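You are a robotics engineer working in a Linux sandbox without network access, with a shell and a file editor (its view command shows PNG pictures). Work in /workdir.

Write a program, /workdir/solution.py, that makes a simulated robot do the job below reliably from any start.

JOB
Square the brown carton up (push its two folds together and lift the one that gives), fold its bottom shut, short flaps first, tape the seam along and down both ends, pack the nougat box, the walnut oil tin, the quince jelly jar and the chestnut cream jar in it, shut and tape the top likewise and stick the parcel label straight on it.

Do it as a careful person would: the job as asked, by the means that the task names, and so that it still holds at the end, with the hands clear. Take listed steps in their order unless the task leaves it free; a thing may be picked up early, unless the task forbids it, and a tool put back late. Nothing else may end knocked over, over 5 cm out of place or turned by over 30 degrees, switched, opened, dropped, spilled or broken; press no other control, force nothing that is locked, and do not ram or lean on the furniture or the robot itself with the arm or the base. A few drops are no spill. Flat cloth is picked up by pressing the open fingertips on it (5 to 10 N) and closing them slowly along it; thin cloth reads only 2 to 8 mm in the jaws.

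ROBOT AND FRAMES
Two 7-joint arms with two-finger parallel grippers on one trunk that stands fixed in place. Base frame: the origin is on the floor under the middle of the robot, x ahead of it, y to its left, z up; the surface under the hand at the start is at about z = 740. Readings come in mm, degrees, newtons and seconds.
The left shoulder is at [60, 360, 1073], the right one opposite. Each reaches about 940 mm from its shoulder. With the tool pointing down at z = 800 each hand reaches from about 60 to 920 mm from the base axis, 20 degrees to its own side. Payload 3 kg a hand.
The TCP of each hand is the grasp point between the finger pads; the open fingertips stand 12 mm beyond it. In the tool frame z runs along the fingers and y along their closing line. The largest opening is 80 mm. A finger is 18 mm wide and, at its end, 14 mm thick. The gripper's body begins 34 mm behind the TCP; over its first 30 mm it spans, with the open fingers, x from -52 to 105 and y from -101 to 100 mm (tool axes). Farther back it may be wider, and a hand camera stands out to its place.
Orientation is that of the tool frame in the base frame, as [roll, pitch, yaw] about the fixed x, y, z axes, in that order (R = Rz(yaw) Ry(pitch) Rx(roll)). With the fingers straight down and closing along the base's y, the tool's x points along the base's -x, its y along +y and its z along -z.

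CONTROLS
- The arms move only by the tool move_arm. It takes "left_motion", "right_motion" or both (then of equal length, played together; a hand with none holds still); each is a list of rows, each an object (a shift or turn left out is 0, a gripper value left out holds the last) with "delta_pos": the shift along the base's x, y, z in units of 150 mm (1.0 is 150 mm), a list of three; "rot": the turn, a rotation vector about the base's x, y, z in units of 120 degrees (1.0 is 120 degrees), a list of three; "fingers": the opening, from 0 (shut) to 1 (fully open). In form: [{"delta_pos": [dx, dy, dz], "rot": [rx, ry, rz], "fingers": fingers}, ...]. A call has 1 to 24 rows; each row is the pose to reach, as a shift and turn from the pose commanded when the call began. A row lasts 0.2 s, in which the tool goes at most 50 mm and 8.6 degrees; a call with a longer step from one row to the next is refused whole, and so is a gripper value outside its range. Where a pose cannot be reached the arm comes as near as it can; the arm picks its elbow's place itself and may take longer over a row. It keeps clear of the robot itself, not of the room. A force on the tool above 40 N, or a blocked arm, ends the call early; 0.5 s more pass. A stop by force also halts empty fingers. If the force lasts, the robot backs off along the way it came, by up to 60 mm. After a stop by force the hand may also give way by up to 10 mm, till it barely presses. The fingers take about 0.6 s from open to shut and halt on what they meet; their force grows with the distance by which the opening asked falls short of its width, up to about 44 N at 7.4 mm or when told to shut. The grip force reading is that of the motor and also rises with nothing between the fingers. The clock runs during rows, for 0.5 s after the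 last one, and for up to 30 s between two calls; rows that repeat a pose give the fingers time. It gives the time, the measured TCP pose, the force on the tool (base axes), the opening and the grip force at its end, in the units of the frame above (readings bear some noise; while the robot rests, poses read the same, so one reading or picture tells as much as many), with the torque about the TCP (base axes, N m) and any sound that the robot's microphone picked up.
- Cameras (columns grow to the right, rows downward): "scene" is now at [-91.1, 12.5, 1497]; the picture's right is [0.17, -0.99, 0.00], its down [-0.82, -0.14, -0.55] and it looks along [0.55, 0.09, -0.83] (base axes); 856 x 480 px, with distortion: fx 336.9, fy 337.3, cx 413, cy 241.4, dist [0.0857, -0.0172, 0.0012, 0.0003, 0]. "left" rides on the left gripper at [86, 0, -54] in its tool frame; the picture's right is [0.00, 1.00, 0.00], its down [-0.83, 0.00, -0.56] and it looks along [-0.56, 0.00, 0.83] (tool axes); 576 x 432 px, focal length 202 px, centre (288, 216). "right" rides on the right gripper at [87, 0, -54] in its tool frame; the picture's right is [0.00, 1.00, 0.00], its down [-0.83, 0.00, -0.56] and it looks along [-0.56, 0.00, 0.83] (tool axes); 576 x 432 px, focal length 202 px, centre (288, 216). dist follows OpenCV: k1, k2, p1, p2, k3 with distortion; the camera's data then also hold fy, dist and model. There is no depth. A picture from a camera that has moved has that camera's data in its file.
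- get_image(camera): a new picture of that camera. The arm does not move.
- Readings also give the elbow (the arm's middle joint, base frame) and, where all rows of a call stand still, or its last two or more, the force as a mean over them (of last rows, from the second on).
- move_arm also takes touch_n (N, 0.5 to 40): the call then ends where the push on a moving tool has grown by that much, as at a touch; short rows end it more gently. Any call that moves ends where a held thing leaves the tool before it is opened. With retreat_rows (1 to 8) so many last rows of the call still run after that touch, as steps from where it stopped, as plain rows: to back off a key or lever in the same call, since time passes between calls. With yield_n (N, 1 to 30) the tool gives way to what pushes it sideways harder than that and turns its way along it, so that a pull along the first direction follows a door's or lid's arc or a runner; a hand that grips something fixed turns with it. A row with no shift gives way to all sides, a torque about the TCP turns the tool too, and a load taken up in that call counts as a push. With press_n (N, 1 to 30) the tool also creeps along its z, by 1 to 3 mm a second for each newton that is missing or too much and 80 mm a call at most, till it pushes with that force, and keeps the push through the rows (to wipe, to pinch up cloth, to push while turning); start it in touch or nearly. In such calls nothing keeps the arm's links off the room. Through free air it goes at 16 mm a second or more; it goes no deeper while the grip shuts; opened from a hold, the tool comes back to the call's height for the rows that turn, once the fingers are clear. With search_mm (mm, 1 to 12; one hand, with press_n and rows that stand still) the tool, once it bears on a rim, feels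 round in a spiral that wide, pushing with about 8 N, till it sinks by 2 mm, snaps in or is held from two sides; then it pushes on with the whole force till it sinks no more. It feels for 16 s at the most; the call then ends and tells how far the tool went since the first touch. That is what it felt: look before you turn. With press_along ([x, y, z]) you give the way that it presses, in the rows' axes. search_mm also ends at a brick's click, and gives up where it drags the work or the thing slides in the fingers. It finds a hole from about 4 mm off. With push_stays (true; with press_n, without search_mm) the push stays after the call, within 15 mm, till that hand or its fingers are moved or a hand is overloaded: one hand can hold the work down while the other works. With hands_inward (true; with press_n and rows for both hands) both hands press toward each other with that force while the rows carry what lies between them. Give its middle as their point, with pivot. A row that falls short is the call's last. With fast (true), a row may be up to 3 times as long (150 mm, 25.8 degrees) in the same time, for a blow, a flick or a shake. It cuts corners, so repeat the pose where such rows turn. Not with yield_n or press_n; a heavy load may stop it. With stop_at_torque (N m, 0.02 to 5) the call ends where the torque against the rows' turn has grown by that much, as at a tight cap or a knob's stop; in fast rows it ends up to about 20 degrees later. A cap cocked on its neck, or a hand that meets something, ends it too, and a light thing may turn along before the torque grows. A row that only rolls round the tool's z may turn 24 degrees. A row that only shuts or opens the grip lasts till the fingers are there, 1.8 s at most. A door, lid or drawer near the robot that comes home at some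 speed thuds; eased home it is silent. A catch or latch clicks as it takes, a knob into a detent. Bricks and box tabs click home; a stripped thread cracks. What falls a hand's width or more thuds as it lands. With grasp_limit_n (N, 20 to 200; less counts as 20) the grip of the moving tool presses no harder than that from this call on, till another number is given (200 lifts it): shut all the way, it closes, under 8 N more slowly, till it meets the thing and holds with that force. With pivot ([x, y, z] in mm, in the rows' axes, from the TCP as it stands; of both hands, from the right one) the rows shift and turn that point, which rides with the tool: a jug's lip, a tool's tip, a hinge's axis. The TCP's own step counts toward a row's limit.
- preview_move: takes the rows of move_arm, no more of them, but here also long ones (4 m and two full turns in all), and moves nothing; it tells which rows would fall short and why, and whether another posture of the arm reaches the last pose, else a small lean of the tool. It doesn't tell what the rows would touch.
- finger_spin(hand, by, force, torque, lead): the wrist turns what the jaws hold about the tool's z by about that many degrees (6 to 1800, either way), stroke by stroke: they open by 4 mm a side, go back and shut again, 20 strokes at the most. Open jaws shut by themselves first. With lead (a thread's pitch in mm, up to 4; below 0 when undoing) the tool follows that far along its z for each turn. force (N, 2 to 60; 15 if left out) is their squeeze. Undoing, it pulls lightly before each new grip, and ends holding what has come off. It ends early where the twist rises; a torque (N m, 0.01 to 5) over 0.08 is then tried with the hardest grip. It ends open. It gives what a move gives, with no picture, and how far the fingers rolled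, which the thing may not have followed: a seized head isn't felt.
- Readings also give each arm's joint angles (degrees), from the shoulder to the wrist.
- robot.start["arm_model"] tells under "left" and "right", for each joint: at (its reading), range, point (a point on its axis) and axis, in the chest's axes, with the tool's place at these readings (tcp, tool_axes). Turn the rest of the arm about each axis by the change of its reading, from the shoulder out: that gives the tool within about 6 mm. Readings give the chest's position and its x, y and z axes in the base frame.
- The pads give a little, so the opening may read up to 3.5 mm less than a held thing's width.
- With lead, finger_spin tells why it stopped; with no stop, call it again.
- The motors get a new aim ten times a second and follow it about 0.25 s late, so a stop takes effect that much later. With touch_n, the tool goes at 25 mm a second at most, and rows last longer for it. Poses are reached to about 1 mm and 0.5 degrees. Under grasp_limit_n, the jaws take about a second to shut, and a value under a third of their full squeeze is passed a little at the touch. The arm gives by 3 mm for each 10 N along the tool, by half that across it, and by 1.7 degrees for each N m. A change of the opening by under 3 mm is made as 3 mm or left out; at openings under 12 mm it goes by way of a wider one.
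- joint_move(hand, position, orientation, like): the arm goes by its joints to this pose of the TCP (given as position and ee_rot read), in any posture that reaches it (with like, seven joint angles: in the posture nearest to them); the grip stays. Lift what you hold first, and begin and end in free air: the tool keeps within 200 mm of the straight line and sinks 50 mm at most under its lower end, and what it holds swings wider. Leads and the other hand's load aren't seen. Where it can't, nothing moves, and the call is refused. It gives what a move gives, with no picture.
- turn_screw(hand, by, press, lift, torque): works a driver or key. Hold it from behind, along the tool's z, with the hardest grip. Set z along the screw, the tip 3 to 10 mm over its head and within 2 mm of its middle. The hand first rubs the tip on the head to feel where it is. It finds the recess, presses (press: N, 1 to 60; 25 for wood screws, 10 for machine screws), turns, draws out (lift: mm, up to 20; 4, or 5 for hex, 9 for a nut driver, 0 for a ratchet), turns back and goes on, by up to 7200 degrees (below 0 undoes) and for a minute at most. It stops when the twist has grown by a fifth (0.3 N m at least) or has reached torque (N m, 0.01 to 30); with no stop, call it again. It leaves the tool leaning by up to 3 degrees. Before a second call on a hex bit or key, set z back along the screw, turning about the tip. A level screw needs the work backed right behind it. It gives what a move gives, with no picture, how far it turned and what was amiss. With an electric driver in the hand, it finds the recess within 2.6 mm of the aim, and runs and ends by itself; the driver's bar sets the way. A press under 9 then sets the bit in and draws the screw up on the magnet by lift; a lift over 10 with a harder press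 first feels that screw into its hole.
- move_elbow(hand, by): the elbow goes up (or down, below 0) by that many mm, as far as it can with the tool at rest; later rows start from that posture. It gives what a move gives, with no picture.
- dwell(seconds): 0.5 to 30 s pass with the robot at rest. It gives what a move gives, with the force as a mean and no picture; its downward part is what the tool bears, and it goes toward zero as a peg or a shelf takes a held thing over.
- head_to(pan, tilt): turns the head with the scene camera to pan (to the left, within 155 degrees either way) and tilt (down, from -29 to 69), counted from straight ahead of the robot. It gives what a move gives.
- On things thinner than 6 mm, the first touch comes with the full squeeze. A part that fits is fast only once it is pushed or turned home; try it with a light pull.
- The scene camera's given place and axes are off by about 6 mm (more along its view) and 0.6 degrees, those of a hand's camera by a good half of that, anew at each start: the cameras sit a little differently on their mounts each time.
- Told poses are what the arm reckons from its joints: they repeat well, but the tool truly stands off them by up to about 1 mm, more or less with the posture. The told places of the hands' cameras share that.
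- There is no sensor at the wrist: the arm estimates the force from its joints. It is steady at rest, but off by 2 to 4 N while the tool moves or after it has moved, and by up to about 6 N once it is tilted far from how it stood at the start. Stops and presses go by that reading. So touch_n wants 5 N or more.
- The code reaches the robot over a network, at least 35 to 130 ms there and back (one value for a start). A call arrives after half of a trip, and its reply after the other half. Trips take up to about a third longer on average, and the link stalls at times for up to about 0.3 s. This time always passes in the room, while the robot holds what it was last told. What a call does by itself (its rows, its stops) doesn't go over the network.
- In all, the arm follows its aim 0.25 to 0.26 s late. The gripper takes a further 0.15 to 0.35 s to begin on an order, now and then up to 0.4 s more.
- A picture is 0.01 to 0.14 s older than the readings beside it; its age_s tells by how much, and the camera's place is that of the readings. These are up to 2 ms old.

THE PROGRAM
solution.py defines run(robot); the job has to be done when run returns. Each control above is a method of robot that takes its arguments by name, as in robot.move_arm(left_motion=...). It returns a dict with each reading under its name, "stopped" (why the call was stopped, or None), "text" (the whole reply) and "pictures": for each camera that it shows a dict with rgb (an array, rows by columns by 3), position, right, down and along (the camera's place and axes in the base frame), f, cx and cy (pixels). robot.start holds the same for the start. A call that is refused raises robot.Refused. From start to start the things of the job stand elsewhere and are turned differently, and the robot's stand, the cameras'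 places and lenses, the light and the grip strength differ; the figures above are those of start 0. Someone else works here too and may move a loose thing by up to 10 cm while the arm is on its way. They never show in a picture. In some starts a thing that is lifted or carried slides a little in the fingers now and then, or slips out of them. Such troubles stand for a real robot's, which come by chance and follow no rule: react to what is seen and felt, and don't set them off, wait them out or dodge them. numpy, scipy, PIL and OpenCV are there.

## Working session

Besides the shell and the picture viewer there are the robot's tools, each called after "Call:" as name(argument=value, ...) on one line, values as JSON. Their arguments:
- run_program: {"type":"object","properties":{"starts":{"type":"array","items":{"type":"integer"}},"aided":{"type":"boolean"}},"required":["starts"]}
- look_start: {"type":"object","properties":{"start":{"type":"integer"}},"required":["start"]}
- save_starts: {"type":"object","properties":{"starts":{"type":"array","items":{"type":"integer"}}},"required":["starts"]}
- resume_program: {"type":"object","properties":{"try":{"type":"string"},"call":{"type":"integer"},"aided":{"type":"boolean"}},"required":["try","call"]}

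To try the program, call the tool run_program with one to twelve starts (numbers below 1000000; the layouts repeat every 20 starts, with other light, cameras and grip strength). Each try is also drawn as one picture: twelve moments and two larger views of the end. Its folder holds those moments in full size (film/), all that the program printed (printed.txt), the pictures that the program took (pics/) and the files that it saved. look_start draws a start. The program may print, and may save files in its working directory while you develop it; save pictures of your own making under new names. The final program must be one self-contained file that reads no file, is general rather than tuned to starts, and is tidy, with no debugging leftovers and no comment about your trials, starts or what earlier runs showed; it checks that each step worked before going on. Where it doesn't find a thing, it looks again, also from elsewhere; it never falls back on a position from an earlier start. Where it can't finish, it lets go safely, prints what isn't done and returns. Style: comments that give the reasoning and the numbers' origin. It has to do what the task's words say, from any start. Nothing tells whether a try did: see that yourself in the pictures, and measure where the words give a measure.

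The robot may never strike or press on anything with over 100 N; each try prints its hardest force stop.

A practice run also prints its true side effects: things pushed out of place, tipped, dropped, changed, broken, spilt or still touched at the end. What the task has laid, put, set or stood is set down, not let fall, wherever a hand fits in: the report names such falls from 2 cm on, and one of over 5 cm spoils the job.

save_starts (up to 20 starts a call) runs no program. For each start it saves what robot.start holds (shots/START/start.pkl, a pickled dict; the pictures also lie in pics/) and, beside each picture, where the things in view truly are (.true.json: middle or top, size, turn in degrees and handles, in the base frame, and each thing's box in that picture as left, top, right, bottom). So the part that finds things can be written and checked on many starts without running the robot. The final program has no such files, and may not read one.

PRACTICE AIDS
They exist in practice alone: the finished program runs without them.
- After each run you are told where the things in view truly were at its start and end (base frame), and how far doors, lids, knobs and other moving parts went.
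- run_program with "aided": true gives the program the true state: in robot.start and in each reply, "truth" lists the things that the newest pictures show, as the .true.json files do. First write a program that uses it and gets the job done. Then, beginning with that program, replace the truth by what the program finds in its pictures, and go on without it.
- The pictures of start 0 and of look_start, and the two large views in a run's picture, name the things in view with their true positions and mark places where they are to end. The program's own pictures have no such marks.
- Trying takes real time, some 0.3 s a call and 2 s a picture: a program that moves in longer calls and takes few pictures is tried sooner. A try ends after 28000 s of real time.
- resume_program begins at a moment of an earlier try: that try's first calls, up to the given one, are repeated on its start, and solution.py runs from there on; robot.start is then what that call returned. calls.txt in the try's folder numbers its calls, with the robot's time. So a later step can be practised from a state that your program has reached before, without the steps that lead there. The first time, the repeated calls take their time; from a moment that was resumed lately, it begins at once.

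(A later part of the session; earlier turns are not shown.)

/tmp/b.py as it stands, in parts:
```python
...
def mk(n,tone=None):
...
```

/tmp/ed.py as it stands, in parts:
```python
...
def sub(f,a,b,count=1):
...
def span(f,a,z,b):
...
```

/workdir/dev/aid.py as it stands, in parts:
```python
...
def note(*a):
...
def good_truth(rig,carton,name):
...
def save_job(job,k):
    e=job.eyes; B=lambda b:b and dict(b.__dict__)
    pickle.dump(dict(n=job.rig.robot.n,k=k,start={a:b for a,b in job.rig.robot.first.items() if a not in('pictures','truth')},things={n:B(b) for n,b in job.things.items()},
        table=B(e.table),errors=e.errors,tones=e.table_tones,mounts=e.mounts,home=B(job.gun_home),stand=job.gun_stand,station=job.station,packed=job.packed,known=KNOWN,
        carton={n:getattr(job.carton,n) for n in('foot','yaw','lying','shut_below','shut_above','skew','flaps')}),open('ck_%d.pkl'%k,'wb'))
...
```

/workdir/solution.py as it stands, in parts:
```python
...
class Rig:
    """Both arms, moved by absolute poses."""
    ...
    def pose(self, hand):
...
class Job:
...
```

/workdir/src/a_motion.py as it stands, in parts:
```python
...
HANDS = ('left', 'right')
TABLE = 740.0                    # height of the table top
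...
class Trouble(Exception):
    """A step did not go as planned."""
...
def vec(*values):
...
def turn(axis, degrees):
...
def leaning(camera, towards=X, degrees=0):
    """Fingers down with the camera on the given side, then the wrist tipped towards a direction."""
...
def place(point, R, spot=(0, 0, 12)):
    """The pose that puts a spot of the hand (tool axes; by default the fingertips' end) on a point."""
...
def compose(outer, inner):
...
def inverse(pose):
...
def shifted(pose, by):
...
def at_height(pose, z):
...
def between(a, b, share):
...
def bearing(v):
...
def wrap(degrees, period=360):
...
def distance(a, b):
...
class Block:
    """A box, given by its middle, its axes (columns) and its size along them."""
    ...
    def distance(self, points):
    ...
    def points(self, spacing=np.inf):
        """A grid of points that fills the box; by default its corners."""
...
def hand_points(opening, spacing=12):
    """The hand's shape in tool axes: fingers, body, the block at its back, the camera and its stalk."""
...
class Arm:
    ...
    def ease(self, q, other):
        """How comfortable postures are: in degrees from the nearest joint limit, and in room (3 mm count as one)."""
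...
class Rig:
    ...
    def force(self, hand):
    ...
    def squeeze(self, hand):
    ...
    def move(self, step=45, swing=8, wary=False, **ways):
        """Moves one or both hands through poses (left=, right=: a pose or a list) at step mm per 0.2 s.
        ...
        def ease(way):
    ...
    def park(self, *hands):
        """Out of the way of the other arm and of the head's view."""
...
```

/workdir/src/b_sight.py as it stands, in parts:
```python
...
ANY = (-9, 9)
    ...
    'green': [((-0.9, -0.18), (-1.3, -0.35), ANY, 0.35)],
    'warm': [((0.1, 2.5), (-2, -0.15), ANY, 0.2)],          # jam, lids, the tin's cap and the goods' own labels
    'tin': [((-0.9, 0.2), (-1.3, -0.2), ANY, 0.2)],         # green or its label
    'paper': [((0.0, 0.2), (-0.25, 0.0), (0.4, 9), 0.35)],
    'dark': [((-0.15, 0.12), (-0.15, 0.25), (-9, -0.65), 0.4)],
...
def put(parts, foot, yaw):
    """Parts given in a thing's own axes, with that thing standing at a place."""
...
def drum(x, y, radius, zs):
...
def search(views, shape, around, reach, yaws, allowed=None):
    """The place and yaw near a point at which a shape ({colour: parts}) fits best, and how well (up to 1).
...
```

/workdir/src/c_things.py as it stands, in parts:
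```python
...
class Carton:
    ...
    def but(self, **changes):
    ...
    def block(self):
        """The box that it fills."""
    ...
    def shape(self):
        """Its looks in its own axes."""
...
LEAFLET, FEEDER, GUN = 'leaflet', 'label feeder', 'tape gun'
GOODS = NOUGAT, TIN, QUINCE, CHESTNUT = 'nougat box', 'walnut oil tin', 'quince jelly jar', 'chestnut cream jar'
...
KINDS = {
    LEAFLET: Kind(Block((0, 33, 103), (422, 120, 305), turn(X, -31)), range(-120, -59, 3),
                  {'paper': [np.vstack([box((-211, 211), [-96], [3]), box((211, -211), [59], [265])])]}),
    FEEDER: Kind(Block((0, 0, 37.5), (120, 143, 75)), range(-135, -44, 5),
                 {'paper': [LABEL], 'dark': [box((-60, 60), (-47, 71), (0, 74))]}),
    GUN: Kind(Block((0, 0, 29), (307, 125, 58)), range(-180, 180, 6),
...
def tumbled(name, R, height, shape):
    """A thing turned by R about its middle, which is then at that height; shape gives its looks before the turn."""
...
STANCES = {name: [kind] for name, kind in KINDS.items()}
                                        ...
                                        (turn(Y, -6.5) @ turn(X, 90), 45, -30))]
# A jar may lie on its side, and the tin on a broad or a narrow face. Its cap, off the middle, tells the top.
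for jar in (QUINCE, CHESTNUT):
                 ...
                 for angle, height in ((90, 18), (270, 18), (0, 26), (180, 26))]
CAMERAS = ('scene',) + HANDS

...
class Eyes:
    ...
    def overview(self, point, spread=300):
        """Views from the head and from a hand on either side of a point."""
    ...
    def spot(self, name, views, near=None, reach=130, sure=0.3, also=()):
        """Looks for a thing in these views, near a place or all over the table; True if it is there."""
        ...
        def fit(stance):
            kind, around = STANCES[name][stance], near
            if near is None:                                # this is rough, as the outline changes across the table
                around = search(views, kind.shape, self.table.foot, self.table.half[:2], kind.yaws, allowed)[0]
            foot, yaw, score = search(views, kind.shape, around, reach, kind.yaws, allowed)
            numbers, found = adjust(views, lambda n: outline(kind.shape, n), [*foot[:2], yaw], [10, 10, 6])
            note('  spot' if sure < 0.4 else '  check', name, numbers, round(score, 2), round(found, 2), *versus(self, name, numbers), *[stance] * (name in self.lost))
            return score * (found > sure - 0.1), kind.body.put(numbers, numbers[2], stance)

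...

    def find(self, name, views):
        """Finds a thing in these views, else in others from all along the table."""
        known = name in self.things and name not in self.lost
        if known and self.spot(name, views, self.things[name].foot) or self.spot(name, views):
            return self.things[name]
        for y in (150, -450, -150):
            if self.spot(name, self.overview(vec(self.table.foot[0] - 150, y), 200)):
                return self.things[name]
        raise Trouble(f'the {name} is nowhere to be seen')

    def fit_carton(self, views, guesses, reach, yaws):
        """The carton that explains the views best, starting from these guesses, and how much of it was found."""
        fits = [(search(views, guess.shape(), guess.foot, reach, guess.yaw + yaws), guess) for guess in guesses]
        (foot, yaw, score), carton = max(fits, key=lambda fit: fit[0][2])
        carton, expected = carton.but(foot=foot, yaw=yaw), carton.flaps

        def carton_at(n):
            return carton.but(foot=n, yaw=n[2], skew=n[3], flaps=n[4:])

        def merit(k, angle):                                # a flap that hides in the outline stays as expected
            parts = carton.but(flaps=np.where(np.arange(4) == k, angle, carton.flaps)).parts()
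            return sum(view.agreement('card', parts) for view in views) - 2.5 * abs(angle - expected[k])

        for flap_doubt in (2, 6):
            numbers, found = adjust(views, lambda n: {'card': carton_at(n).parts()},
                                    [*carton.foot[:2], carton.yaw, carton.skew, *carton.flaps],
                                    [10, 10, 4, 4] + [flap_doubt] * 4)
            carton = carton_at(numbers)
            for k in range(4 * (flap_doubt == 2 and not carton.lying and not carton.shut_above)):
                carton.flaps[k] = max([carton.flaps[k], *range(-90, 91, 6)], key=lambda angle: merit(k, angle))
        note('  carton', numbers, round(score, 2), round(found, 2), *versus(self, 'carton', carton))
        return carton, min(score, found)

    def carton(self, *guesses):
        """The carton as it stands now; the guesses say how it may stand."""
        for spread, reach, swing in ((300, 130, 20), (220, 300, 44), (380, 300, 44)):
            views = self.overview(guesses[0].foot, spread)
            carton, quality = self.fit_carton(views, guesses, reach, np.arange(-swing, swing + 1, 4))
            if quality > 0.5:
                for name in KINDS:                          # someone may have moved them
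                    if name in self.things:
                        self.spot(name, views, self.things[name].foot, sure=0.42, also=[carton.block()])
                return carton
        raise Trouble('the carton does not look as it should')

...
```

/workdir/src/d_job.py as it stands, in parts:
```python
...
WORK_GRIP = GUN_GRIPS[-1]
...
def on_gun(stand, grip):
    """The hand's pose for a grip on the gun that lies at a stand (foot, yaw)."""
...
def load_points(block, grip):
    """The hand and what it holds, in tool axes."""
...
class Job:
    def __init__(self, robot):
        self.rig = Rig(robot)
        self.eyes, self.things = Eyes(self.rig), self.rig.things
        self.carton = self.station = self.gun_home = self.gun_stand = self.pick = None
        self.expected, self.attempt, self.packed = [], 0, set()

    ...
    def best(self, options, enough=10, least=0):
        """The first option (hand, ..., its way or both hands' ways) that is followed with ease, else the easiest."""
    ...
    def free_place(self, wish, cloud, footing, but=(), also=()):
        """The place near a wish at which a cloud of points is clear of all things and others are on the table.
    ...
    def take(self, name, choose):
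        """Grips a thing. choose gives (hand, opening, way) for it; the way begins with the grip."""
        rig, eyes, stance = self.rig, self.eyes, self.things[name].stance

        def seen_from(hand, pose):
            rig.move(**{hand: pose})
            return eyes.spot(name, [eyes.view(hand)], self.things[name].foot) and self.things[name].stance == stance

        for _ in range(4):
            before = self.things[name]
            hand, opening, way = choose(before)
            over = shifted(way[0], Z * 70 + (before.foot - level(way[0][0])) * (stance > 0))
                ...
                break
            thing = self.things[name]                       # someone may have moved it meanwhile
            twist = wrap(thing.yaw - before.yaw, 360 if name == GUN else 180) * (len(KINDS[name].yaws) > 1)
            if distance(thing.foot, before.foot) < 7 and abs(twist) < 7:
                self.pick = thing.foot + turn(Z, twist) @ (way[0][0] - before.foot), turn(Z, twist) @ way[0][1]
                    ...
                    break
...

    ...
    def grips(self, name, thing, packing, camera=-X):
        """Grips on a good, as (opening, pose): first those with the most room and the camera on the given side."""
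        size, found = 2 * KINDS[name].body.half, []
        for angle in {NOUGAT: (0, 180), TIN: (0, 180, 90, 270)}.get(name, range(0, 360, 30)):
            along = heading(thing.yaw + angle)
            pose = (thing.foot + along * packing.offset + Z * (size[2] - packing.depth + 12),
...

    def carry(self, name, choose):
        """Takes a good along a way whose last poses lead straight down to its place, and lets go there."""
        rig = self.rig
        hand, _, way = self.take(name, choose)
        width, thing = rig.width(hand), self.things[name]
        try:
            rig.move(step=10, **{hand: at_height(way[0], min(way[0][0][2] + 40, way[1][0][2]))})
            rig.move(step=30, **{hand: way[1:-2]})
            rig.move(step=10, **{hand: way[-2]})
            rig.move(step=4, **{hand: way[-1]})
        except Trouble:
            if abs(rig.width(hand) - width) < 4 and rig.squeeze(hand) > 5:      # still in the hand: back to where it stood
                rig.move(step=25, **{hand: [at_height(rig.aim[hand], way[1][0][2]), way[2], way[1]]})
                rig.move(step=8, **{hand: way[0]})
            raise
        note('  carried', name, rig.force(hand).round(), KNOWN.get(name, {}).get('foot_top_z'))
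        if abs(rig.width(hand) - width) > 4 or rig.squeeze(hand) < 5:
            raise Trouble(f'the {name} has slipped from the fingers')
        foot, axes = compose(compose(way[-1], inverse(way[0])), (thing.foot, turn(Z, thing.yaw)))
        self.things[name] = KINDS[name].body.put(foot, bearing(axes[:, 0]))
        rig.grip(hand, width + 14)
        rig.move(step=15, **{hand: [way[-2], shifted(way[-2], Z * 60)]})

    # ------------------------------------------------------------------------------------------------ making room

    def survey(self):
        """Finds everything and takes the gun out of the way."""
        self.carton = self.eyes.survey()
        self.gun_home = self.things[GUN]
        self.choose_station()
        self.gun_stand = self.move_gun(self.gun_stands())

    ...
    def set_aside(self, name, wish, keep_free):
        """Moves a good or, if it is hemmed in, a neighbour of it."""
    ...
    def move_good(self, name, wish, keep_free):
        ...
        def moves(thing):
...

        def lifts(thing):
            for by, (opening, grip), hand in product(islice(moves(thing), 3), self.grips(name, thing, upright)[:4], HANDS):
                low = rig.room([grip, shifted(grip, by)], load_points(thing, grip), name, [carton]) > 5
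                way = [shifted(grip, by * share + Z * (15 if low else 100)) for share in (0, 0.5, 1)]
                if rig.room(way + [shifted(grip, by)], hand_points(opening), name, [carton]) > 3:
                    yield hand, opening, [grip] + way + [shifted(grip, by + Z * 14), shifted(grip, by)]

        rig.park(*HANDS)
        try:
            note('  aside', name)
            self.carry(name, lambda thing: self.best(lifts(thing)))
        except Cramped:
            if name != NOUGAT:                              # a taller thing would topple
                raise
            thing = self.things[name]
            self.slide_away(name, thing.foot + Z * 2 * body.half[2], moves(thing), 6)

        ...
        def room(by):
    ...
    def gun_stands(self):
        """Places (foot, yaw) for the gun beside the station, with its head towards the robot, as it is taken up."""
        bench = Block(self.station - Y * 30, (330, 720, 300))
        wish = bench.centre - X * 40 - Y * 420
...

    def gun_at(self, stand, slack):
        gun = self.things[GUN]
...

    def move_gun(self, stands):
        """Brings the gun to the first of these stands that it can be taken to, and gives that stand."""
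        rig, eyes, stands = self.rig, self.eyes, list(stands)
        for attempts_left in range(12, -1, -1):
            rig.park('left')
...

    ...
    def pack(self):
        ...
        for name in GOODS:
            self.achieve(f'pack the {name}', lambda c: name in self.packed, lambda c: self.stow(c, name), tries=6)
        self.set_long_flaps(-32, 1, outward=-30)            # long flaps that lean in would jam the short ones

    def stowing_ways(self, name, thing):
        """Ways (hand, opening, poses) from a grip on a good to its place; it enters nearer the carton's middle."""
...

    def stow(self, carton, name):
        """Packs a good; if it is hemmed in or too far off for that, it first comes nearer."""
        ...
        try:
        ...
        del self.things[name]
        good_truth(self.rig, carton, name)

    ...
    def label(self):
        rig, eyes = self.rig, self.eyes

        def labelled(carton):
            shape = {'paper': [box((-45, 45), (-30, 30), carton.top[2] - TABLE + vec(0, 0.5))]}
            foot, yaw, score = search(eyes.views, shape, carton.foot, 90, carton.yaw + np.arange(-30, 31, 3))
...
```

View /workdir/v/a.png

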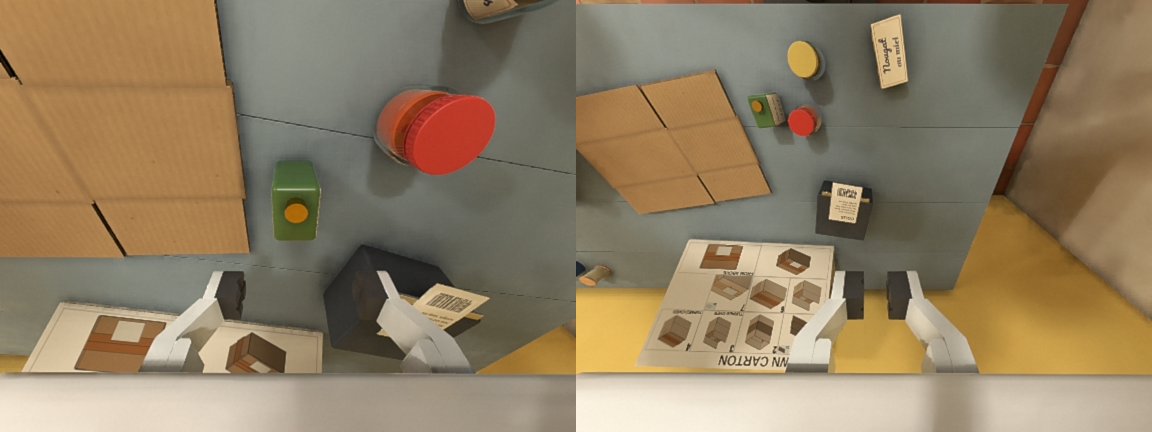

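```bash
cd /workdir && sed -i '/^for n in (.010_left/,$d' /tmp/b.py && cat >> /tmp/b.py <<'E'
for n in('684_left','687_left','753_left'):
    v=mk(n,t); print(n,[round(float(search([v],k.shape,vec(305,0,740),130,k.yaws)[2]),2) for k in STANCES[TIN]])
E
python3 /tmp/b.py | tail -3; grep -n "spot tape gun" runs/101_start39/log.txt | cut -c1-130 | awk '{e=$0; if (match(e,/ERR \[ *-?[0-9]{2,}/)) print}' | head -20; grep -h "spot tape gun" runs/101*/log.txt | python3 -c "
import sys,re,numpy as np
R=[]
for l in sys.stdin:
    m=re.search(r'\] (\S+) (\S+) ERR \[(.*?)\] (\S+) ?(\d?)',l)
    if m: R.append((float(m[1]),float(m[2]),np.hypot(*map(float,m[3].split())),int(m[5] or -1)))
R=np.array(R); g=R[(R[:,2]<8)&(R[:,3]<=0)]; print(len(g),np.percentile(g[:,0],[0,1,5,10,50]),np.percentile(g[:,1],[0,1,5,10,50])); b=R[R[:,2]>150]; print(b)"
```

```text
684_left [0.4, 0.46, 0.43, 0.5, 0.46]
687_left [0.55, 0.56, 0.56, 0.7, 0.64]
753_left [0.58, 0.48, 0.46, 0.52, 0.51]
67:  spot tape gun [ 726.4 -528.3  108.8] 0.23 0.29 ERR [25.4 79.7] -83.2
68:  spot tape gun [514.1 263.7   0.1] 0.3 0.28 ERR [-186.9  871.7] -11.9
72:  spot tape gun [525.9 258.4   0. ] 0.34 0.28 ERR [-175.1  866.4] -12.0
77:  spot tape gun [590.9 267.7 170.5] 0.31 0.15 ERR [-110.1  875.7] -21.5
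78:  spot tape gun [ 624.1  269.7 -177.7] 0.32 0.12 ERR [-76.9 877.7] -9.7
82:  spot tape gun [ 715.9 -627.6   17.7] 0.56 0.58 ERR [ 14.9 -19.6] 5.7 1
84:  spot tape gun [ 713.1 -627.5   14.5] 0.43 0.58 ERR [ 12.1 -19.5] 2.5 3
88:  spot tape gun [ 723.  -639.3   12.1] 0.48 0.84 ERR [ 22.  -31.3] 0.1 1
89:  spot tape gun [ 687.3 -627.6 -158.5] 0.47 0.19 ERR [-13.7 -19.6] 9.5 2
90:  spot tape gun [ 730.1 -615.5 -151.7] 0.44 0.12 ERR [29.1 -7.5] 16.3 3
94:  spot tape gun [ 508.6  239.  -163.8] 0.39 0.7 ERR [-141.4  969. ] 1.2 2
95:  spot tape gun [514.  431.5  -1.9] 0.27 0.35 ERR [-136.  1161.5] -16.9 3
184 [0.18   0.18   0.1915 0.2    0.68  ] [0.13 0.14 0.15 0.16 0.74]
[[ 8.00000000e-02  7.00000000e-02  2.12389924e+02 -1.00000000e+00]
 [ 2.50000000e-01  3.80000000e-01  4.38090516e+02  0.00000000e+00]
 [ 2.40000000e-01  5.00000000e-01  1.06484630e+03  3.00000000e+00]
 [ 2.40000000e-01  5.20000000e-01  1.05878803e+03  3.00000000e+00]
 [ 2.40000000e-01  5.20000000e-01  1.05102963e+03  3.00000000e+00]
 [ 2.40000000e-01  5.00000000e-01  1.05115082e+03  3.00000000e+00]
 [ 2.40000000e-01  5.20000000e-01  1.05120916e+03  3.00000000e+00]
 [ 2.50000000e-01  5.20000000e-01  1.11031565e+03  3.00000000e+00]
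 [ 2.50000000e-01  5.00000000e-01  1.11036258e+03  3.00000000e+00]
 [ 2.50000000e-01  5.00000000e-01  1.11045344e+03  3.00000000e+00]
 [ 2.50000000e-01  5.00000000e-01  1.10206781e+03  3.00000000e+00]
 [ 2.50000000e-01  5.00000000e-01  1.09746034e+03  3.00000000e+00]
 [ 2.50000000e-01  5.00000000e-01  1.09271569e+03  3.00000000e+00]
 [ 2.50000000e-01  5.00000000e-01  1.09288294e+03  3.00000000e+00]
 [ 3.10000000e-01  2.20000000e-01  6.54567040e+02  0.00000000e+00]
 [ 2.40000000e-01  5.00000000e-01  1.08443641e+03  3.00000000e+00]
 [ 2.40000000e-01  5.00000000e-01  1.08422787e+03  3.00000000e+00]
 [ 3.10000000e-01  2.30000000e-01  6.40411649e+02  0.00000000e+00]
 [ 2.70000000e-01  1.10000000e-01  7.83288861e+02  0.00000000e+00]
 [ 2.50000000e-01  5.20000000e-01  1.15741976e+03  3.00000000e+00]
 [ 2.50000000e-01  5.00000000e-01  1.15710252e+03  3.00000000e+00]
 [ 2.70000000e-01  2.10000000e-01  7.15692986e+02  0.00000000e+00]
 [ 2.70000000e-01  1.60000000e-01  6.61618961e+02  0.00000000e+00]
 [ 2.40000000e-01  5.00000000e-01  1.15971709e+03  3.00000000e+00]
 [ 3.60000000e-01  3.30000000e-01  1.56305406e+02  1.00000000e+00]
 [ 3.70000000e-01  2.10000000e-01  1.62684603e+02  2.00000000e+00]
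 [ 2.50000000e-01  5.00000000e-01  1.15953273e+03  3.00000000e+00]
 [ 3.30000000e-01  3.10000000e-01  1.59519090e+02  1.00000000e+00]
 [ 3.70000000e-01  1.70000000e-01  1.50008333e+02  2.00000000e+00]
 [ 2.50000000e-01  5.00000000e-01  1.15971198e+03  3.00000000e+00]
 [ 3.60000000e-01  1.70000000e-01  1.51803985e+02  2.00000000e+00]
 [ 2.50000000e-01  5.00000000e-01  1.15951224e+03  3.00000000e+00]
 [ 3.60000000e-01  2.10000000e-01  1.61469533e+02  2.00000000e+00]
 [ 2.50000000e-01  5.20000000e-01  1.15965323e+03  3.00000000e+00]
 [ 2.50000000e-01  5.20000000e-01  1.15945868e+03  3.00000000e+00]
 [ 3.30000000e-01  3.10000000e-01  1.55157984e+02  1.00000000e+00]
 [ 2.50000000e-01  5.20000000e-01  1.15962747e+03  3.00000000e+00]
 [ 3.50000000e-01  2.10000000e-01  1.61835719e+02  2.00000000e+00]
 [ 3.60000000e-01  1.90000000e-01  1.54244027e+02  3.00000000e+00]
 [ 2.50000000e-01  5.20000000e-01  1.15973247e+03  3.00000000e+00]
 [ 3.70000000e-01  2.00000000e-01  1.53886257e+02  3.00000000e+00]
 [ 2.50000000e-01  5.20000000e-01  1.15973761e+03  3.00000000e+00]
 [ 3.60000000e-01  2.00000000e-01  1.54199773e+02  3.00000000e+00]
 [ 2.50000000e-01  5.00000000e-01  1.15942773e+03  3.00000000e+00]
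 [ 3.60000000e-01  2.00000000e-01  1.54199773e+02  3.00000000e+00]
 [ 2.50000000e-01  5.00000000e-01  1.15962747e+03  3.00000000e+00]
 [ 2.50000000e-01  5.20000000e-01  1.15995283e+03  3.00000000e+00]
 [ 3.40000000e-01  3.20000000e-01  1.55641158e+02  1.00000000e+00]
 [ 2.50000000e-01  5.20000000e-01  1.15945868e+03  3.00000000e+00]
 [ 3.30000000e-01  3.10000000e-01  1.55440181e+02  1.00000000e+00]
 [ 3.70000000e-01  1.90000000e-01  1.55319606e+02  3.00000000e+00]
 [ 2.50000000e-01  5.00000000e-01  1.15951224e+03  3.00000000e+00]
 [ 3.40000000e-01  3.40000000e-01  1.55718239e+02  1.00000000e+00]
 [ 2.50000000e-01  5.00000000e-01  1.15971198e+03  3.00000000e+00]
 [ 3.30000000e-01  3.30000000e-01  1.55028062e+02  1.00000000e+00]
 [ 3.60000000e-01  2.00000000e-01  1.54513753e+02  3.00000000e+00]
 [ 2.50000000e-01  5.20000000e-01  1.15953788e+03  3.00000000e+00]
 [ 3.70000000e-01  1.90000000e-01  1.53752041e+02  3.00000000e+00]
 [ 2.50000000e-01  5.20000000e-01  1.15975827e+03  3.00000000e+00]
 [ 3.30000000e-01  3.30000000e-01  1.55502058e+02  1.00000000e+00]
 [ 2.50000000e-01  5.20000000e-01  1.15965323e+03  3.00000000e+00]
 [ 2.40000000e-01  5.20000000e-01  1.15973247e+03  3.00000000e+00]
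 [ 3.30000000e-01  3.10000000e-01  1.56022210e+02  1.00000000e+00]
 [ 3.60000000e-01  2.70000000e-01  1.93780494e+02  1.00000000e+00]
 [ 3.60000000e-01  2.60000000e-01  1.87534344e+02  1.00000000e+00]
 [ 3.60000000e-01  2.70000000e-01  1.66255707e+02  1.00000000e+00]
 [ 3.80000000e-01  2.10000000e-01  1.62896347e+02  2.00000000e+00]
 [ 3.50000000e-01  2.10000000e-01  1.77101468e+02  1.00000000e+00]
 [ 3.80000000e-01  1.90000000e-01  1.63889017e+02  2.00000000e+00]
 [ 3.80000000e-01  1.90000000e-01  1.56453603e+02  3.00000000e+00]
 [ 3.60000000e-01  2.90000000e-01  1.65181748e+02  1.00000000e+00]
 [ 3.70000000e-01  1.90000000e-01  1.64031704e+02  2.00000000e+00]
 [ 3.50000000e-01  2.70000000e-01  1.86488659e+02  1.00000000e+00]
 [ 3.60000000e-01  2.50000000e-01  1.91189644e+02  1.00000000e+00]
 [ 3.60000000e-01  2.00000000e-01  1.74198881e+02  1.00000000e+00]
 [ 3.70000000e-01  1.70000000e-01  1.50566165e+02  2.00000000e+00]
 [ 2.40000000e-01  5.00000000e-01  1.14047388e+03  3.00000000e+00]
 [ 3.10000000e-01  2.60000000e-01  1.63139204e+02  1.00000000e+00]
 [ 2.50000000e-01  5.20000000e-01  1.12837257e+03  3.00000000e+00]
 [ 2.50000000e-01  5.00000000e-01  1.12835740e+03  3.00000000e+00]
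 [ 2.50000000e-01  5.20000000e-01  1.12817042e+03  3.00000000e+00]
 [ 2.50000000e-01  5.20000000e-01  1.12849268e+03  3.00000000e+00]
 [ 2.50000000e-01  1.20000000e-01  6.53445369e+02  0.00000000e+00]
 [ 2.80000000e-01  1.20000000e-01  7.08421943e+02  0.00000000e+00]
 [ 2.40000000e-01  5.20000000e-01  1.11010036e+03  3.00000000e+00]
 [ 3.40000000e-01  2.00000000e-01  1.52383989e+02  1.00000000e+00]
 [ 3.50000000e-01  1.80000000e-01  1.53287312e+02  2.00000000e+00]
 [ 2.50000000e-01  1.80000000e-01  6.84199562e+02  0.00000000e+00]
 [ 2.50000000e-01  5.20000000e-01  1.10413917e+03  3.00000000e+00]
 [ 2.50000000e-01  5.00000000e-01  1.10414261e+03  3.00000000e+00]
 [ 3.40000000e-01  2.70000000e-01  1.62612484e+02  1.00000000e+00]
 [ 2.50000000e-01  5.00000000e-01  1.10424087e+03  3.00000000e+00]
 [ 3.40000000e-01  2.50000000e-01  1.61954222e+02  1.00000000e+00]
 [ 3.50000000e-01  1.80000000e-01  1.51642276e+02  2.00000000e+00]
 [ 2.50000000e-01  5.00000000e-01  1.10414261e+03  3.00000000e+00]
 [ 3.50000000e-01  1.70000000e-01  1.52748682e+02  2.00000000e+00]
 [ 2.50000000e-01  5.00000000e-01  1.10424260e+03  3.00000000e+00]
 [ 3.50000000e-01  2.50000000e-01  1.62496154e+02  1.00000000e+00]
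 [ 2.50000000e-01  5.00000000e-01  1.10404174e+03  3.00000000e+00]
 [ 3.30000000e-01  2.60000000e-01  1.62385868e+02  1.00000000e+00]
 [ 3.50000000e-01  1.80000000e-01  1.52048578e+02  2.00000000e+00]
 [ 2.50000000e-01  5.20000000e-01  1.10423349e+03  3.00000000e+00]
 [ 2.50000000e-01  5.00000000e-01  1.10414438e+03  3.00000000e+00]
 [ 3.40000000e-01  2.00000000e-01  1.56260712e+02  1.00000000e+00]
 [ 3.40000000e-01  1.60000000e-01  1.52352814e+02  2.00000000e+00]
 [ 2.70000000e-01  1.40000000e-01  7.23576008e+02  0.00000000e+00]
 [ 2.50000000e-01  5.20000000e-01  1.10402899e+03  3.00000000e+00]
 [ 2.50000000e-01  5.00000000e-01  1.10414349e+03  3.00000000e+00]
 [ 2.50000000e-01  5.00000000e-01  1.10434173e+03  3.00000000e+00]
 [ 3.40000000e-01  2.70000000e-01  1.62425029e+02  1.00000000e+00]
 [ 2.50000000e-01  5.00000000e-01  1.10414438e+03  3.00000000e+00]
 [ 3.30000000e-01  2.40000000e-01  1.62333607e+02  1.00000000e+00]
 [ 3.50000000e-01  1.70000000e-01  1.51865631e+02  2.00000000e+00]
 [ 2.50000000e-01  5.00000000e-01  1.10414438e+03  3.00000000e+00]
 [ 3.30000000e-01  2.50000000e-01  1.62384544e+02  1.00000000e+00]
 [ 2.50000000e-01  5.00000000e-01  1.10434348e+03  3.00000000e+00]
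 [ 3.30000000e-01  2.40000000e-01  1.62222224e+02  1.00000000e+00]
 [ 2.50000000e-01  5.20000000e-01  1.10413668e+03  3.00000000e+00]
 [ 3.40000000e-01  2.20000000e-01  1.61004410e+02  1.00000000e+00]
 [ 2.40000000e-01  5.00000000e-01  1.10444172e+03  3.00000000e+00]
 [ 3.40000000e-01  2.60000000e-01  1.62364097e+02  1.00000000e+00]
 [ 2.70000000e-01  1.50000000e-01  7.23576008e+02  0.00000000e+00]
 [ 2.50000000e-01  5.20000000e-01  1.10434001e+03  3.00000000e+00]
 [ 3.30000000e-01  2.70000000e-01  1.62577735e+02  1.00000000e+00]
 [ 2.70000000e-01  1.40000000e-01  7.23550696e+02  0.00000000e+00]
 [ 2.50000000e-01  5.00000000e-01  1.10374175e+03  3.00000000e+00]
 [ 3.30000000e-01  2.50000000e-01  1.63219178e+02  1.00000000e+00]
 [ 3.40000000e-01  1.70000000e-01  1.52180452e+02  2.00000000e+00]
 [ 2.50000000e-01  5.00000000e-01  1.10414438e+03  3.00000000e+00]
 [ 3.30000000e-01  2.60000000e-01  1.62486738e+02  1.00000000e+00]
 [ 3.40000000e-01  1.80000000e-01  1.51774174e+02  2.00000000e+00]
 [ 2.50000000e-01  5.00000000e-01  1.10404174e+03  3.00000000e+00]
 [ 1.20000000e-01  5.40000000e-01  1.94237226e+02 -1.00000000e+00]
 [ 1.60000000e-01  1.40000000e-01  3.63490921e+02 -1.00000000e+00]
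 [ 3.10000000e-01  2.40000000e-01  1.16256359e+03  1.00000000e+00]
 [ 3.50000000e-01  4.00000000e-01  1.15346998e+03  2.00000000e+00]
 [ 3.40000000e-01  4.00000000e-01  1.16296021e+03  3.00000000e+00]
 [ 3.10000000e-01  1.60000000e-01  1.26549080e+03  1.00000000e+00]
 [ 3.40000000e-01  4.40000000e-01  1.27900172e+03  2.00000000e+00]
 [ 3.30000000e-01  4.50000000e-01  1.28760263e+03  3.00000000e+00]
 [ 2.90000000e-01  6.00000000e-01  2.15502807e+02 -1.00000000e+00]
 [ 3.00000000e-01  2.80000000e-01  8.91511357e+02 -1.00000000e+00]
 [ 3.40000000e-01  2.80000000e-01  8.83916834e+02 -1.00000000e+00]
 [ 3.10000000e-01  1.50000000e-01  8.82594188e+02 -1.00000000e+00]
 [ 3.20000000e-01  1.20000000e-01  8.81062370e+02 -1.00000000e+00]
 [ 3.90000000e-01  7.00000000e-01  9.79262457e+02  2.00000000e+00]
 [ 2.70000000e-01  3.50000000e-01  1.16943501e+03  3.00000000e+00]
 [ 6.00000000e-02  6.00000000e-02  2.36655044e+02 -1.00000000e+00]
 [ 5.80000000e-01  7.40000000e-01  1.91853408e+02  1.00000000e+00]
 [ 7.00000000e-02  1.60000000e-01  3.53245368e+02 -1.00000000e+00]
 [ 2.80000000e-01  6.50000000e-01  1.79663491e+02 -1.00000000e+00]
 [ 2.80000000e-01  6.80000000e-01  1.76658427e+02 -1.00000000e+00]
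 [ 2.50000000e-01  3.00000000e-01  2.06288075e+02 -1.00000000e+00]
 [ 2.40000000e-01  6.50000000e-01  1.76291690e+02 -1.00000000e+00]
 [ 2.70000000e-01  1.70000000e-01  3.37928646e+02 -1.00000000e+00]]
```

```bash
cd /workdir && for d in runs/101_*; do awk '/calibrated/{exit} /  spot/' $d/log.txt; done | python3 -c "
import sys,re,numpy as np,collections
D=collections.defaultdict(list)
for l in sys.stdin:
    m=re.search(r'spot (.*?) \[.*?\] (\S+) (\S+)',l); D[m[1]].append((float(m[2]),float(m[3])))
for k,v in D.items(): v=np.array(v); print(k,np.sort(v[:,0])[:5],np.sort(v[:,1])[:5])"; cat dev/ed.py; cat dev/t_fall.py
```

```text
leaflet [0.36 0.47 0.52 0.53 0.54] [0.28 0.4  0.48 0.48 0.49]
label feeder [0.45 0.5  0.53 0.54 0.54] [0.47 0.48 0.49 0.5  0.5 ]
tape gun [0.5  0.6  0.63 0.63 0.63] [0.5  0.55 0.57 0.66 0.68]
nougat box [0.5  0.55 0.62 0.62 0.66] [0.47 0.49 0.59 0.62 0.63]
walnut oil tin [0.38 0.4  0.48 0.49 0.5 ] [0.35 0.43 0.44 0.45 0.47]
quince jelly jar [0.45 0.47 0.55 0.55 0.55] [0.4  0.43 0.43 0.44 0.45]
chestnut cream jar [0.52 0.55 0.56 0.56 0.65] [0.43 0.44 0.48 0.49 0.52]
import re
def sub(f,a,b,count=1):
    p='/workdir/src/'+{'a':'a_motion','b':'b_sight','c':'c_things','d':'d_job'}[f]+'.py'; s=open(p).read()
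    assert s.count(a)>=1,(f,a[:60]); assert count!=1 or s.count(a)==1,('many',a[:60]); open(p,'w').write(s.replace(a,b))
def span(f,a,z,b):
    p='/workdir/src/'+{'a':'a_motion','b':'b_sight','c':'c_things','d':'d_job'}[f]+'.py'; s=open(p).read()
    i=s.index(a); j=s.index(z,i); open(p,'w').write(s[:i]+b+s[j:])
def drop(job,name,rng):
    rig=job.rig; up=PACKING[name]._replace(lean=0) if name!=TIN else PACKING[name]
    def ch(thing):
        return job.best((hand,o,[g,at_height(g,1000),shifted(at_height(g,1000),-Y*60)]) for hand in HANDS for o,g in job.grips(name,thing,PACKING[name])[:4])
    rig.park(*HANDS); hand,o,way=job.take(name,ch); h=rng.choice([90,140,190])
    rig.move(step=30,**{hand:shifted(way[0],Z*h)}); d=heading(rng.uniform(-130,-60))
    rig.call('move_arm',**{hand+'_motion':[{'delta_pos':list(d*30*(k+1)/150),**({'fingers':1} if k==0 else {})} for k in range(4)]}); rig.aim[hand]=rig.pose(hand)
    rig.call('dwell',seconds=3); job.eyes.overview(way[0][0],200); g=KNOWN[name]
    note('FELL',name,h,'from',way[0][0][:2].round(),g['centre'],g['yaw'],g['tilt'],g['foot_top_z'],'#%d'%rig.robot.n)
    job.things[name]=KINDS[name].body.put(g['centre'],g['yaw'])
    job.eyes.glance('left',level(vec(*g['centre']),900),-X)
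def run(robot):
    job,_=boot(robot); job.carton=job.eyes.survey(); job.gun_home=job.things[GUN]; job.gun_stand=(job.gun_home.foot,job.gun_home.yaw); job.station=vec(500,-250,740)
    rng=np.random.default_rng(int(abs(job.carton.foot[0]*100)))
    for name in GOODS[::-1]+GOODS:
        try:
            if name in KNOWN and KNOWN[name].get('seen'): continue
            if name not in DONE: drop(job,name,rng); DONE.add(name)
        except Trouble as e: note('no drop',name,e); job.back_off()
        except Exception: note(traceback.format_exc()[-500:])
    save_job(job,5)
DONE=set()
```

```bash
cd /workdir && cat > /tmp/e.py <<'E'
exec(open('/workdir/dev/ed.py').read())
sub('b',"""    'tin': [((-0.9, 0.2), (-1.3, -0.2), ANY, 0.2)],         # green or its label
""","")
sub('b',"# jam, lids, the tin's cap and the goods' own labels","# a jar's jam, lid and label")
span('c',"# A jar may lie on its side, and","CAMERAS =",'''for jar in (QUINCE, CHESTNUT):                              # a jar may lie on its side
    (colour, lid), = KINDS[jar].shape.items()
    STANCES[jar].append(tumbled(jar, turn(Y, 93), 26, {colour: lid, 'warm': lid + [drum(0, 0, 23, (3, 39))]}))
CLEARLY = 0.42                   # things in plain view fit better than this, and look-alikes worse
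''')
span('c',"    def find(self","    def fit_carton",'''    def find(self, name, views):
        """Finds a thing in these views, else in others from all along the table."""
        last = self.things.get(name, self.table).foot
        if name in self.things and name not in self.lost and self.spot(name, views, last):
            return self.things[name]
        places = sorted((vec(self.table.foot[0] - 150, y, TABLE) for y in (150, -150, -450)),
                        key=lambda place: distance(place, last))
        looks = []
        for views in chain([views], (self.overview(place, 200) for place in places)):
            if self.spot(name, views, sure=CLEARLY):
                return self.things[name]
            looks.append(views)
        if any(self.spot(name, views, sure=sure) for sure in (0.36, 0.3) for views in looks):
            return self.things[name]                        # it is partly hidden; a closer look precedes any grip
        raise Trouble(f'the {name} is nowhere to be seen')

''')
sub('c',"sure=0.42, also=","sure=CLEARLY, also=")
sub('c',"'  spot' if sure < 0.4 else '  check'","'  check' if also else '  spot'")
# gun stands
span('d',"        bench = Block(self.station - Y * 30","    def gun_at",'''        wish = self.station - X * 40 - Y * 450
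        for width, yaw in product((720, 660), (195, 170, 180, 220, 145)):     # the hands' room beside the flat carton
            cloud = KINDS[GUN].body.points(25) @ turn(Z, yaw).T
            bench = Block(self.station - Y * 30, (330, width, 300))
            foot = self.free_place(wish, cloud, cloud * 0.9, but=[GUN], also=[bench])
            if foot is not None and self.rig.ease(right=[on_gun((foot, yaw), WORK_GRIP)]) > 8:
                yield foot, yaw

''')
sub('d',"self.gun_stand = self.move_gun(self.gun_stands())","self.gun_stand = self.move_gun(list(islice(self.gun_stands(), 4)))")
sub('d',"rig, eyes, stands = self.rig, self.eyes, list(stands)\n","rig, eyes = self.rig, self.eyes\n        if not stands:\n            raise Trouble('there is no place for the tape gun')\n")
# take
sub('d',"""            twist = wrap(thing.yaw - before.yaw, 360 if name == GUN else 180) * (len(KINDS[name].yaws) > 1)
""","""            twist = wrap(thing.yaw - before.yaw, 360 if name == GUN or stance else 180)
            twist *= len(STANCES[name][stance].yaws) > 1    # an upright jar is the same all round
""")
span('d',"    def carry(self","    # ----",'''    def carry(self, name, choose):
        """Takes a good along a way whose last poses lead straight down to its place, and lets go there."""
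        rig = self.rig
        hand, _, way = self.take(name, choose)
        width, thing = rig.width(hand), self.things[name]

        def check_hold():
            if abs(rig.width(hand) - width) > 4 or rig.squeeze(hand) < 5:
                self.things[name] = KINDS[name].body.put(rig.aim[hand][0], thing.yaw)
                self.eyes.lost.add(name)
                raise Trouble(f'the {name} has slipped from the fingers')

        try:
            rig.move(step=10, **{hand: at_height(way[0], min(way[0][0][2] + 40, way[1][0][2]))})
            rig.move(step=30, **{hand: way[1:-2]})
            rig.move(step=10, **{hand: way[-2]})
            rig.move(step=4, **{hand: way[-1]})
        except Trouble:                                     # if it is still in the hand, it goes back to where it stood
            check_hold()
            rig.move(step=25, **{hand: [at_height(rig.aim[hand], way[1][0][2]), way[2], way[1]]})
            rig.move(step=8, **{hand: way[0]})
            raise
        note('  carried', name, rig.force(hand).round(), KNOWN.get(name, {}).get('foot_top_z'))
        check_hold()
        centre, axes = compose(compose(way[-1], inverse(way[0])), (thing.centre, thing.axes))
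        self.things[name] = KINDS[name].body.put(centre, bearing(axes[:, 0]))
        self.eyes.lost.discard(name)
        rig.grip(hand, width + 14)
        rig.move(step=15, **{hand: [way[-2], shifted(way[-2], Z * 60)]})

''')
span('d',"        def lifts(thing):","        rig.park(*HANDS)\n        try:\n            note('  aside'",'''        def lifts(thing):
            top = thing.axes[:, 2]
            if thing.stance:    # a toppled jar is stood up on the way; at these leans the hand clears the table
                grips = [(74, (thing.centre + top * 10, leaning(top * side, top, lean)))
                         for side, lean in ((-1, 50), (1, 30))]
                turns = [turn(Z, a) @ turn(np.cross(top, Z), 93) for a in (0, 70, -70, 140, -140)]
            else:
                grips, turns = self.grips(name, thing, upright)[:4], [np.eye(3)]
            for by, R, (opening, grip), hand in product(islice(moves(thing), 3), turns, grips, HANDS):
                end = compose((thing.foot + by + Z * body.half[2], R), shifted(grip, -thing.centre))
                low = not thing.stance and rig.room([grip, end], load_points(thing, grip), name, [carton]) > 5
                way = [shifted(between(grip, end, share), Z * (15 if low else 100)) for share in (0, 0.5, 1)]
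                if rig.room([grip] + way + [end], hand_points(opening), name, [carton]) > 3:
                    yield hand, opening, [grip] + way + [shifted(end, Z * 14), end]

''')
sub('d',"""        size, found = 2 * KINDS[name].body.half, []
        for angle in {NOUGAT: (0, 180), TIN: (0, 180, 90, 270)}.get(name, range(0, 360, 30)):
""","""        size, found = 2 * KINDS[name].body.half, []
        for angle in {NOUGAT: (0, 180), TIN: (0, 180, 90, 270)}.get(name, range(0, 360, 30)) if not thing.stance else ():
""")
span('d',"    def stow(self","        good_truth(self.rig",'''    def fell_in(self, carton, name):
        """True if a good has slipped from the fingers over the carton, and does not lie anywhere round it."""
        walls, eyes = carton.but(shut_above=True).block(), self.eyes
        return (name in eyes.lost and walls.distance(self.things[name].foot) < 40
                and not eyes.spot(name, eyes.views, carton.foot, 300, CLEARLY, [walls]))

    def stow(self, carton, name):
        """Packs a good; if it is hemmed in, toppled or too far off for that, it is first stood in a better place."""
        if not self.fell_in(carton, name):
            for good in GOODS[GOODS.index(name):]:
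                self.eyes.find(good, self.eyes.views)
            self.rig.park(*HANDS)
            try:
                self.carry(name, lambda thing: self.best(self.stowing_ways(name, thing), least=4 * (self.attempt < 2)))
            except Cramped:
                return self.set_aside(name, carton.foot - carton.u * 280, carton.block().points(25))
        del self.things[name]
''')
sub('d',"lambda c: name in self.packed,","lambda c: name not in self.things,")
sub('d',"self.expected, self.attempt, self.packed = [], 0, set()","self.expected, self.attempt = [], 0")
E
python3 /tmp/e.py && sed -i 's/,packed=job.packed//; s/job.gun_home,job.station,job.packed,job.carton=B(S\[.home.\]),S\[.station.\],S\[.packed.\],/job.gun_home,job.station,job.carton=B(S["home"]),S["station"],/' dev/aid.py && grep -n "packed" dev/aid.py src/*.py | cut -c1-150; dev/rs
```

```text
dev/aid.py:64:    if g: note('    packed',name,turn(Z,-carton.yaw)@(vec(*g['centre'])-carton.foot),g['yaw'],g['tilt'],g['foot_top_z'])
src/a_motion.py:4:folded and taped; it is turned over, packed, folded and taped again, and labelled. After each action the cameras
src/d_job.py:10:# How each good is packed: its place (along u, v and up), the camera's side there, the hand's lean from that side,
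```

```bash
cd /workdir && python3 - <<'E'
import glob,re
seen=set()
for f in sorted(glob.glob('runs/*/log.txt')):
    L=open(f).read().split('\n')
    for i,l in enumerate(L):
        if 'STOP' in l and 'left the tool' in l:
            prev=[]
            for x in L[:i][::-1]:
                w=x.split()
                if not w or w[0] in('plan','best','spot','check') : continue
                prev.append(w[0] if w[0] not in('took',) else 'took '+w[1])
                if w[0]=='took' or len(prev)>9: break
            n=re.search(r'#(\d+)',l)[1]; row=re.search(r'row (\d+)',l)
            k=(f.split('_start')[1].split('/')[0],tuple(prev),row and row[1])
            if k in seen: continue
            seen.add(k); print(f[5:16],n,'row',row and row[1],' '.join(p for p in prev[::-1] if p!='gun' and p[0]!='#'))
E
```

```text
086_start19 1174 row 5 refused refused refused refused TROUBLE carton label ACT label
086_start4/ 583 row 1 took walnut
087_start6/ 25 row 1 44.5 44
087_start8/ 25 row 1 44.5 44
088_start20 302 row 9 took tape hub hub wall top
088_start23 953 row 6 took tape hub hub MOVED wall top
088_start25 95 row 2 took tape
088_start25 314 row 4 took tape hub
095_start24 1130 row 16 took tape
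095_start32 363 row 15 took tape hub hub wall top
095_start34 72 row 8 took tape
095_start34 293 row 6 took tape hub MOVED
095_start34 352 row 10 took tape hub
095_start34 396 row 1 took tape MOVED
095_start34 412 row 4 took tape
095_start34 461 row 16 took tape hub
095_start35 650 row 4 took nougat
101_start33 677 row 5 took walnut
101_start36 466 row 24 hub hub wall hub top hub
101_start38 72 row 15 took tape
101_start42 1148 row 24 took tape
```

```bash
cd /workdir && cat > dev/t_mishap.py <<'E'

# ---- practice: lets go of the load at a random row
HOLD={}; RNG=[None]; P_GUN=.4; P_GOOD=.4; SEED=0
_take=Job.take
def take(job,name,choose):
    r=_take(job,name,choose); HOLD.clear()
    if RNG[0] is None: RNG[0]=np.random.default_rng(int(abs(job.rig.robot.first['left_position'][0]*10+job.carton.foot[0]*1000))+SEED)
    g=RNG[0]; who=inspect.stack(0)[1].function
    if who!='turn_gun_over' and g.random()<(P_GUN if name==GUN else P_GOOD) and job.attempt<6:
        n={'lay_strip':190,'carry_gun':40,'carry':50}[who]; HOLD.update(hand=r[0],name=name,left=int(g.integers(2,n)),who=who); HOLD['at']=HOLD['left']
    return r
import inspect
Job.take=take
_grip=Rig.grip
def grip(rig,*a,**k): HOLD.clear(); return _grip(rig,*a,**k)
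Rig.grip=grip
_call=Rig.call
def call(rig,control,**a):
    h=HOLD.get('hand'); rows=a.get('%s_motion'%h)
    if rows and control=='move_arm':
        if HOLD['left']<len(rows):
            k=HOLD['left']; H=dict(HOLD); HOLD.clear(); w=rig.width(h); rows=rows[:k+3]
            rows[k]=dict(rows[k],fingers=min(1,(w+7)/80)); _call(rig,'move_arm',**{h+'_motion':rows}); rig.aim[h]=rig.pose(h)
            _call(rig,'dwell',seconds=.6); _call(rig,'move_arm',**{h+'_motion':[{'fingers':41/80 if H['name']==NOUGAT else 0}]})
            note('DROP',H['name'],H['who'],H['at'],'#%d'%rig.robot.n,rig.aim[h][0].round(),rig.width(h))
            return 'the held thing left the tool (practice)'
        HOLD['left']-=len(rows)
    return _call(rig,control,**a)
Rig.call=call
E
dev/rs && cat dev/t_mishap.py >> solution.py && python3 -m py_compile solution.py && cat dev/filt.py dev/show; cp solution.py /tmp/keep.py; dev/dd 11 10; cp /tmp/keep.py solution.py
```

```text
import sys,re
# prints what is out of the ordinary; -v keeps the traces
V='-v' in sys.argv; act=None
for l in open(sys.argv[1]):
    if l.startswith(('==','  carried','    label p','    label dr','    label l','  plan','  stroke','  hub','  edge','calib','station','tape at','    tape')) and not V: continue
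    m=re.match(r'  (check|spot) [^]]*\] ([\d.-]+) ([\d.]+)(?: ERR \[(.*)\] (\S+))?',l)
    if m:
        err=max(abs(float(x)) for x in m[4].split()) if m[4] else 0; sure=.42 if m[1]=='check' else .3
        ok=float(m[2])>=sure and float(m[3])>=sure-.1
        if (ok and err<8 and abs(float(m[5] or 0))<8) or (m[1]=='check' and not ok and err<8): continue
    m=re.match(r'  best \d+ (\d+)',l)
    if m and (int(m[1])>4 or int(m[1])==0) and not V: continue
    m=re.match(r'  carton \[[^]]*\] ([\d.-]+) ([\d.]+)(?: ERR \[([^]]*)\] (\S+) (\S+) \[([^]]*)\])?',l)
    if m and not V:
        if min(float(m[1]),float(m[2]))>.58 and (not m[3] or (max(abs(float(x)) for x in m[3].split())<3.6 and abs(float(m[4]))<1.5 and abs(float(m[5]))<2.5 and max(abs(float(x))*(abs(abs(float(x))-90)>4) for x in m[6].split()[::2])<14)): continue
    if not V:
        if re.match(r'    .*#\d+ \(.* L \[',l):
            f=[abs(float(x)) for g in re.findall(r'[LR] \[(.*?)\]',l) for x in g.split()]
            if max(f)<20: continue
        m=re.match(r'    gun in hand.*side err (\S+)',l)
        if m and abs(float(m[1]))<5: continue
        m=re.match(r'  (wall|top) (\S+)',l)
        if m and (115<float(m[2])<124 or 5<float(m[2])<11): continue
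        if re.match(r'  (took tape gun 2[12]|#\d+ heard: snap$|pushed|took (quince|chest|waln))',l): continue
        if l.startswith('ACT'):
            a=' '.join(l.split()[1:-2]); print(('%s %s'%(a,l.split()[-1]) if a!=act else l.split()[-1]),end='; '); act=a; continue
    print(re.sub(r'(?<=\S) +',' ',l.rstrip()).replace('stopped in row','row').replace('(the readings are from after the stop); the commanded pose is now the measured one','').replace('f0 r-0 b0 l0','-').replace('.0,',',').replace('.0]',']').replace('. ',' ')[:200])
#!/bin/bash
# show [run prefix] : a run's log, without the routine lines
cd /workdir; for d in $(ls -d runs/${1:-$(ls runs | tail -1 | cut -c1-3)}*); do echo "## $d"; python3 dev/filt.py $d/log.txt; done
11 (72s): station [ 500 -340.]; gun [ 440 -820.] 170; tape 1:14; tape at [ 500 -170.] -60; lay_ 1:14; go_o 5:11; option [-25, -1]; gun [ 570 -519.] 9
10 (66s): station [ 500 -260.]; aside walnut oil tin; gun [ 460 -760.] -165; tape 1:14; tape at [ 500 -170.] -60; lay_ 1:14; go_o 5:11; option [-25, 1]; gun [ 411 -544.] 11
```

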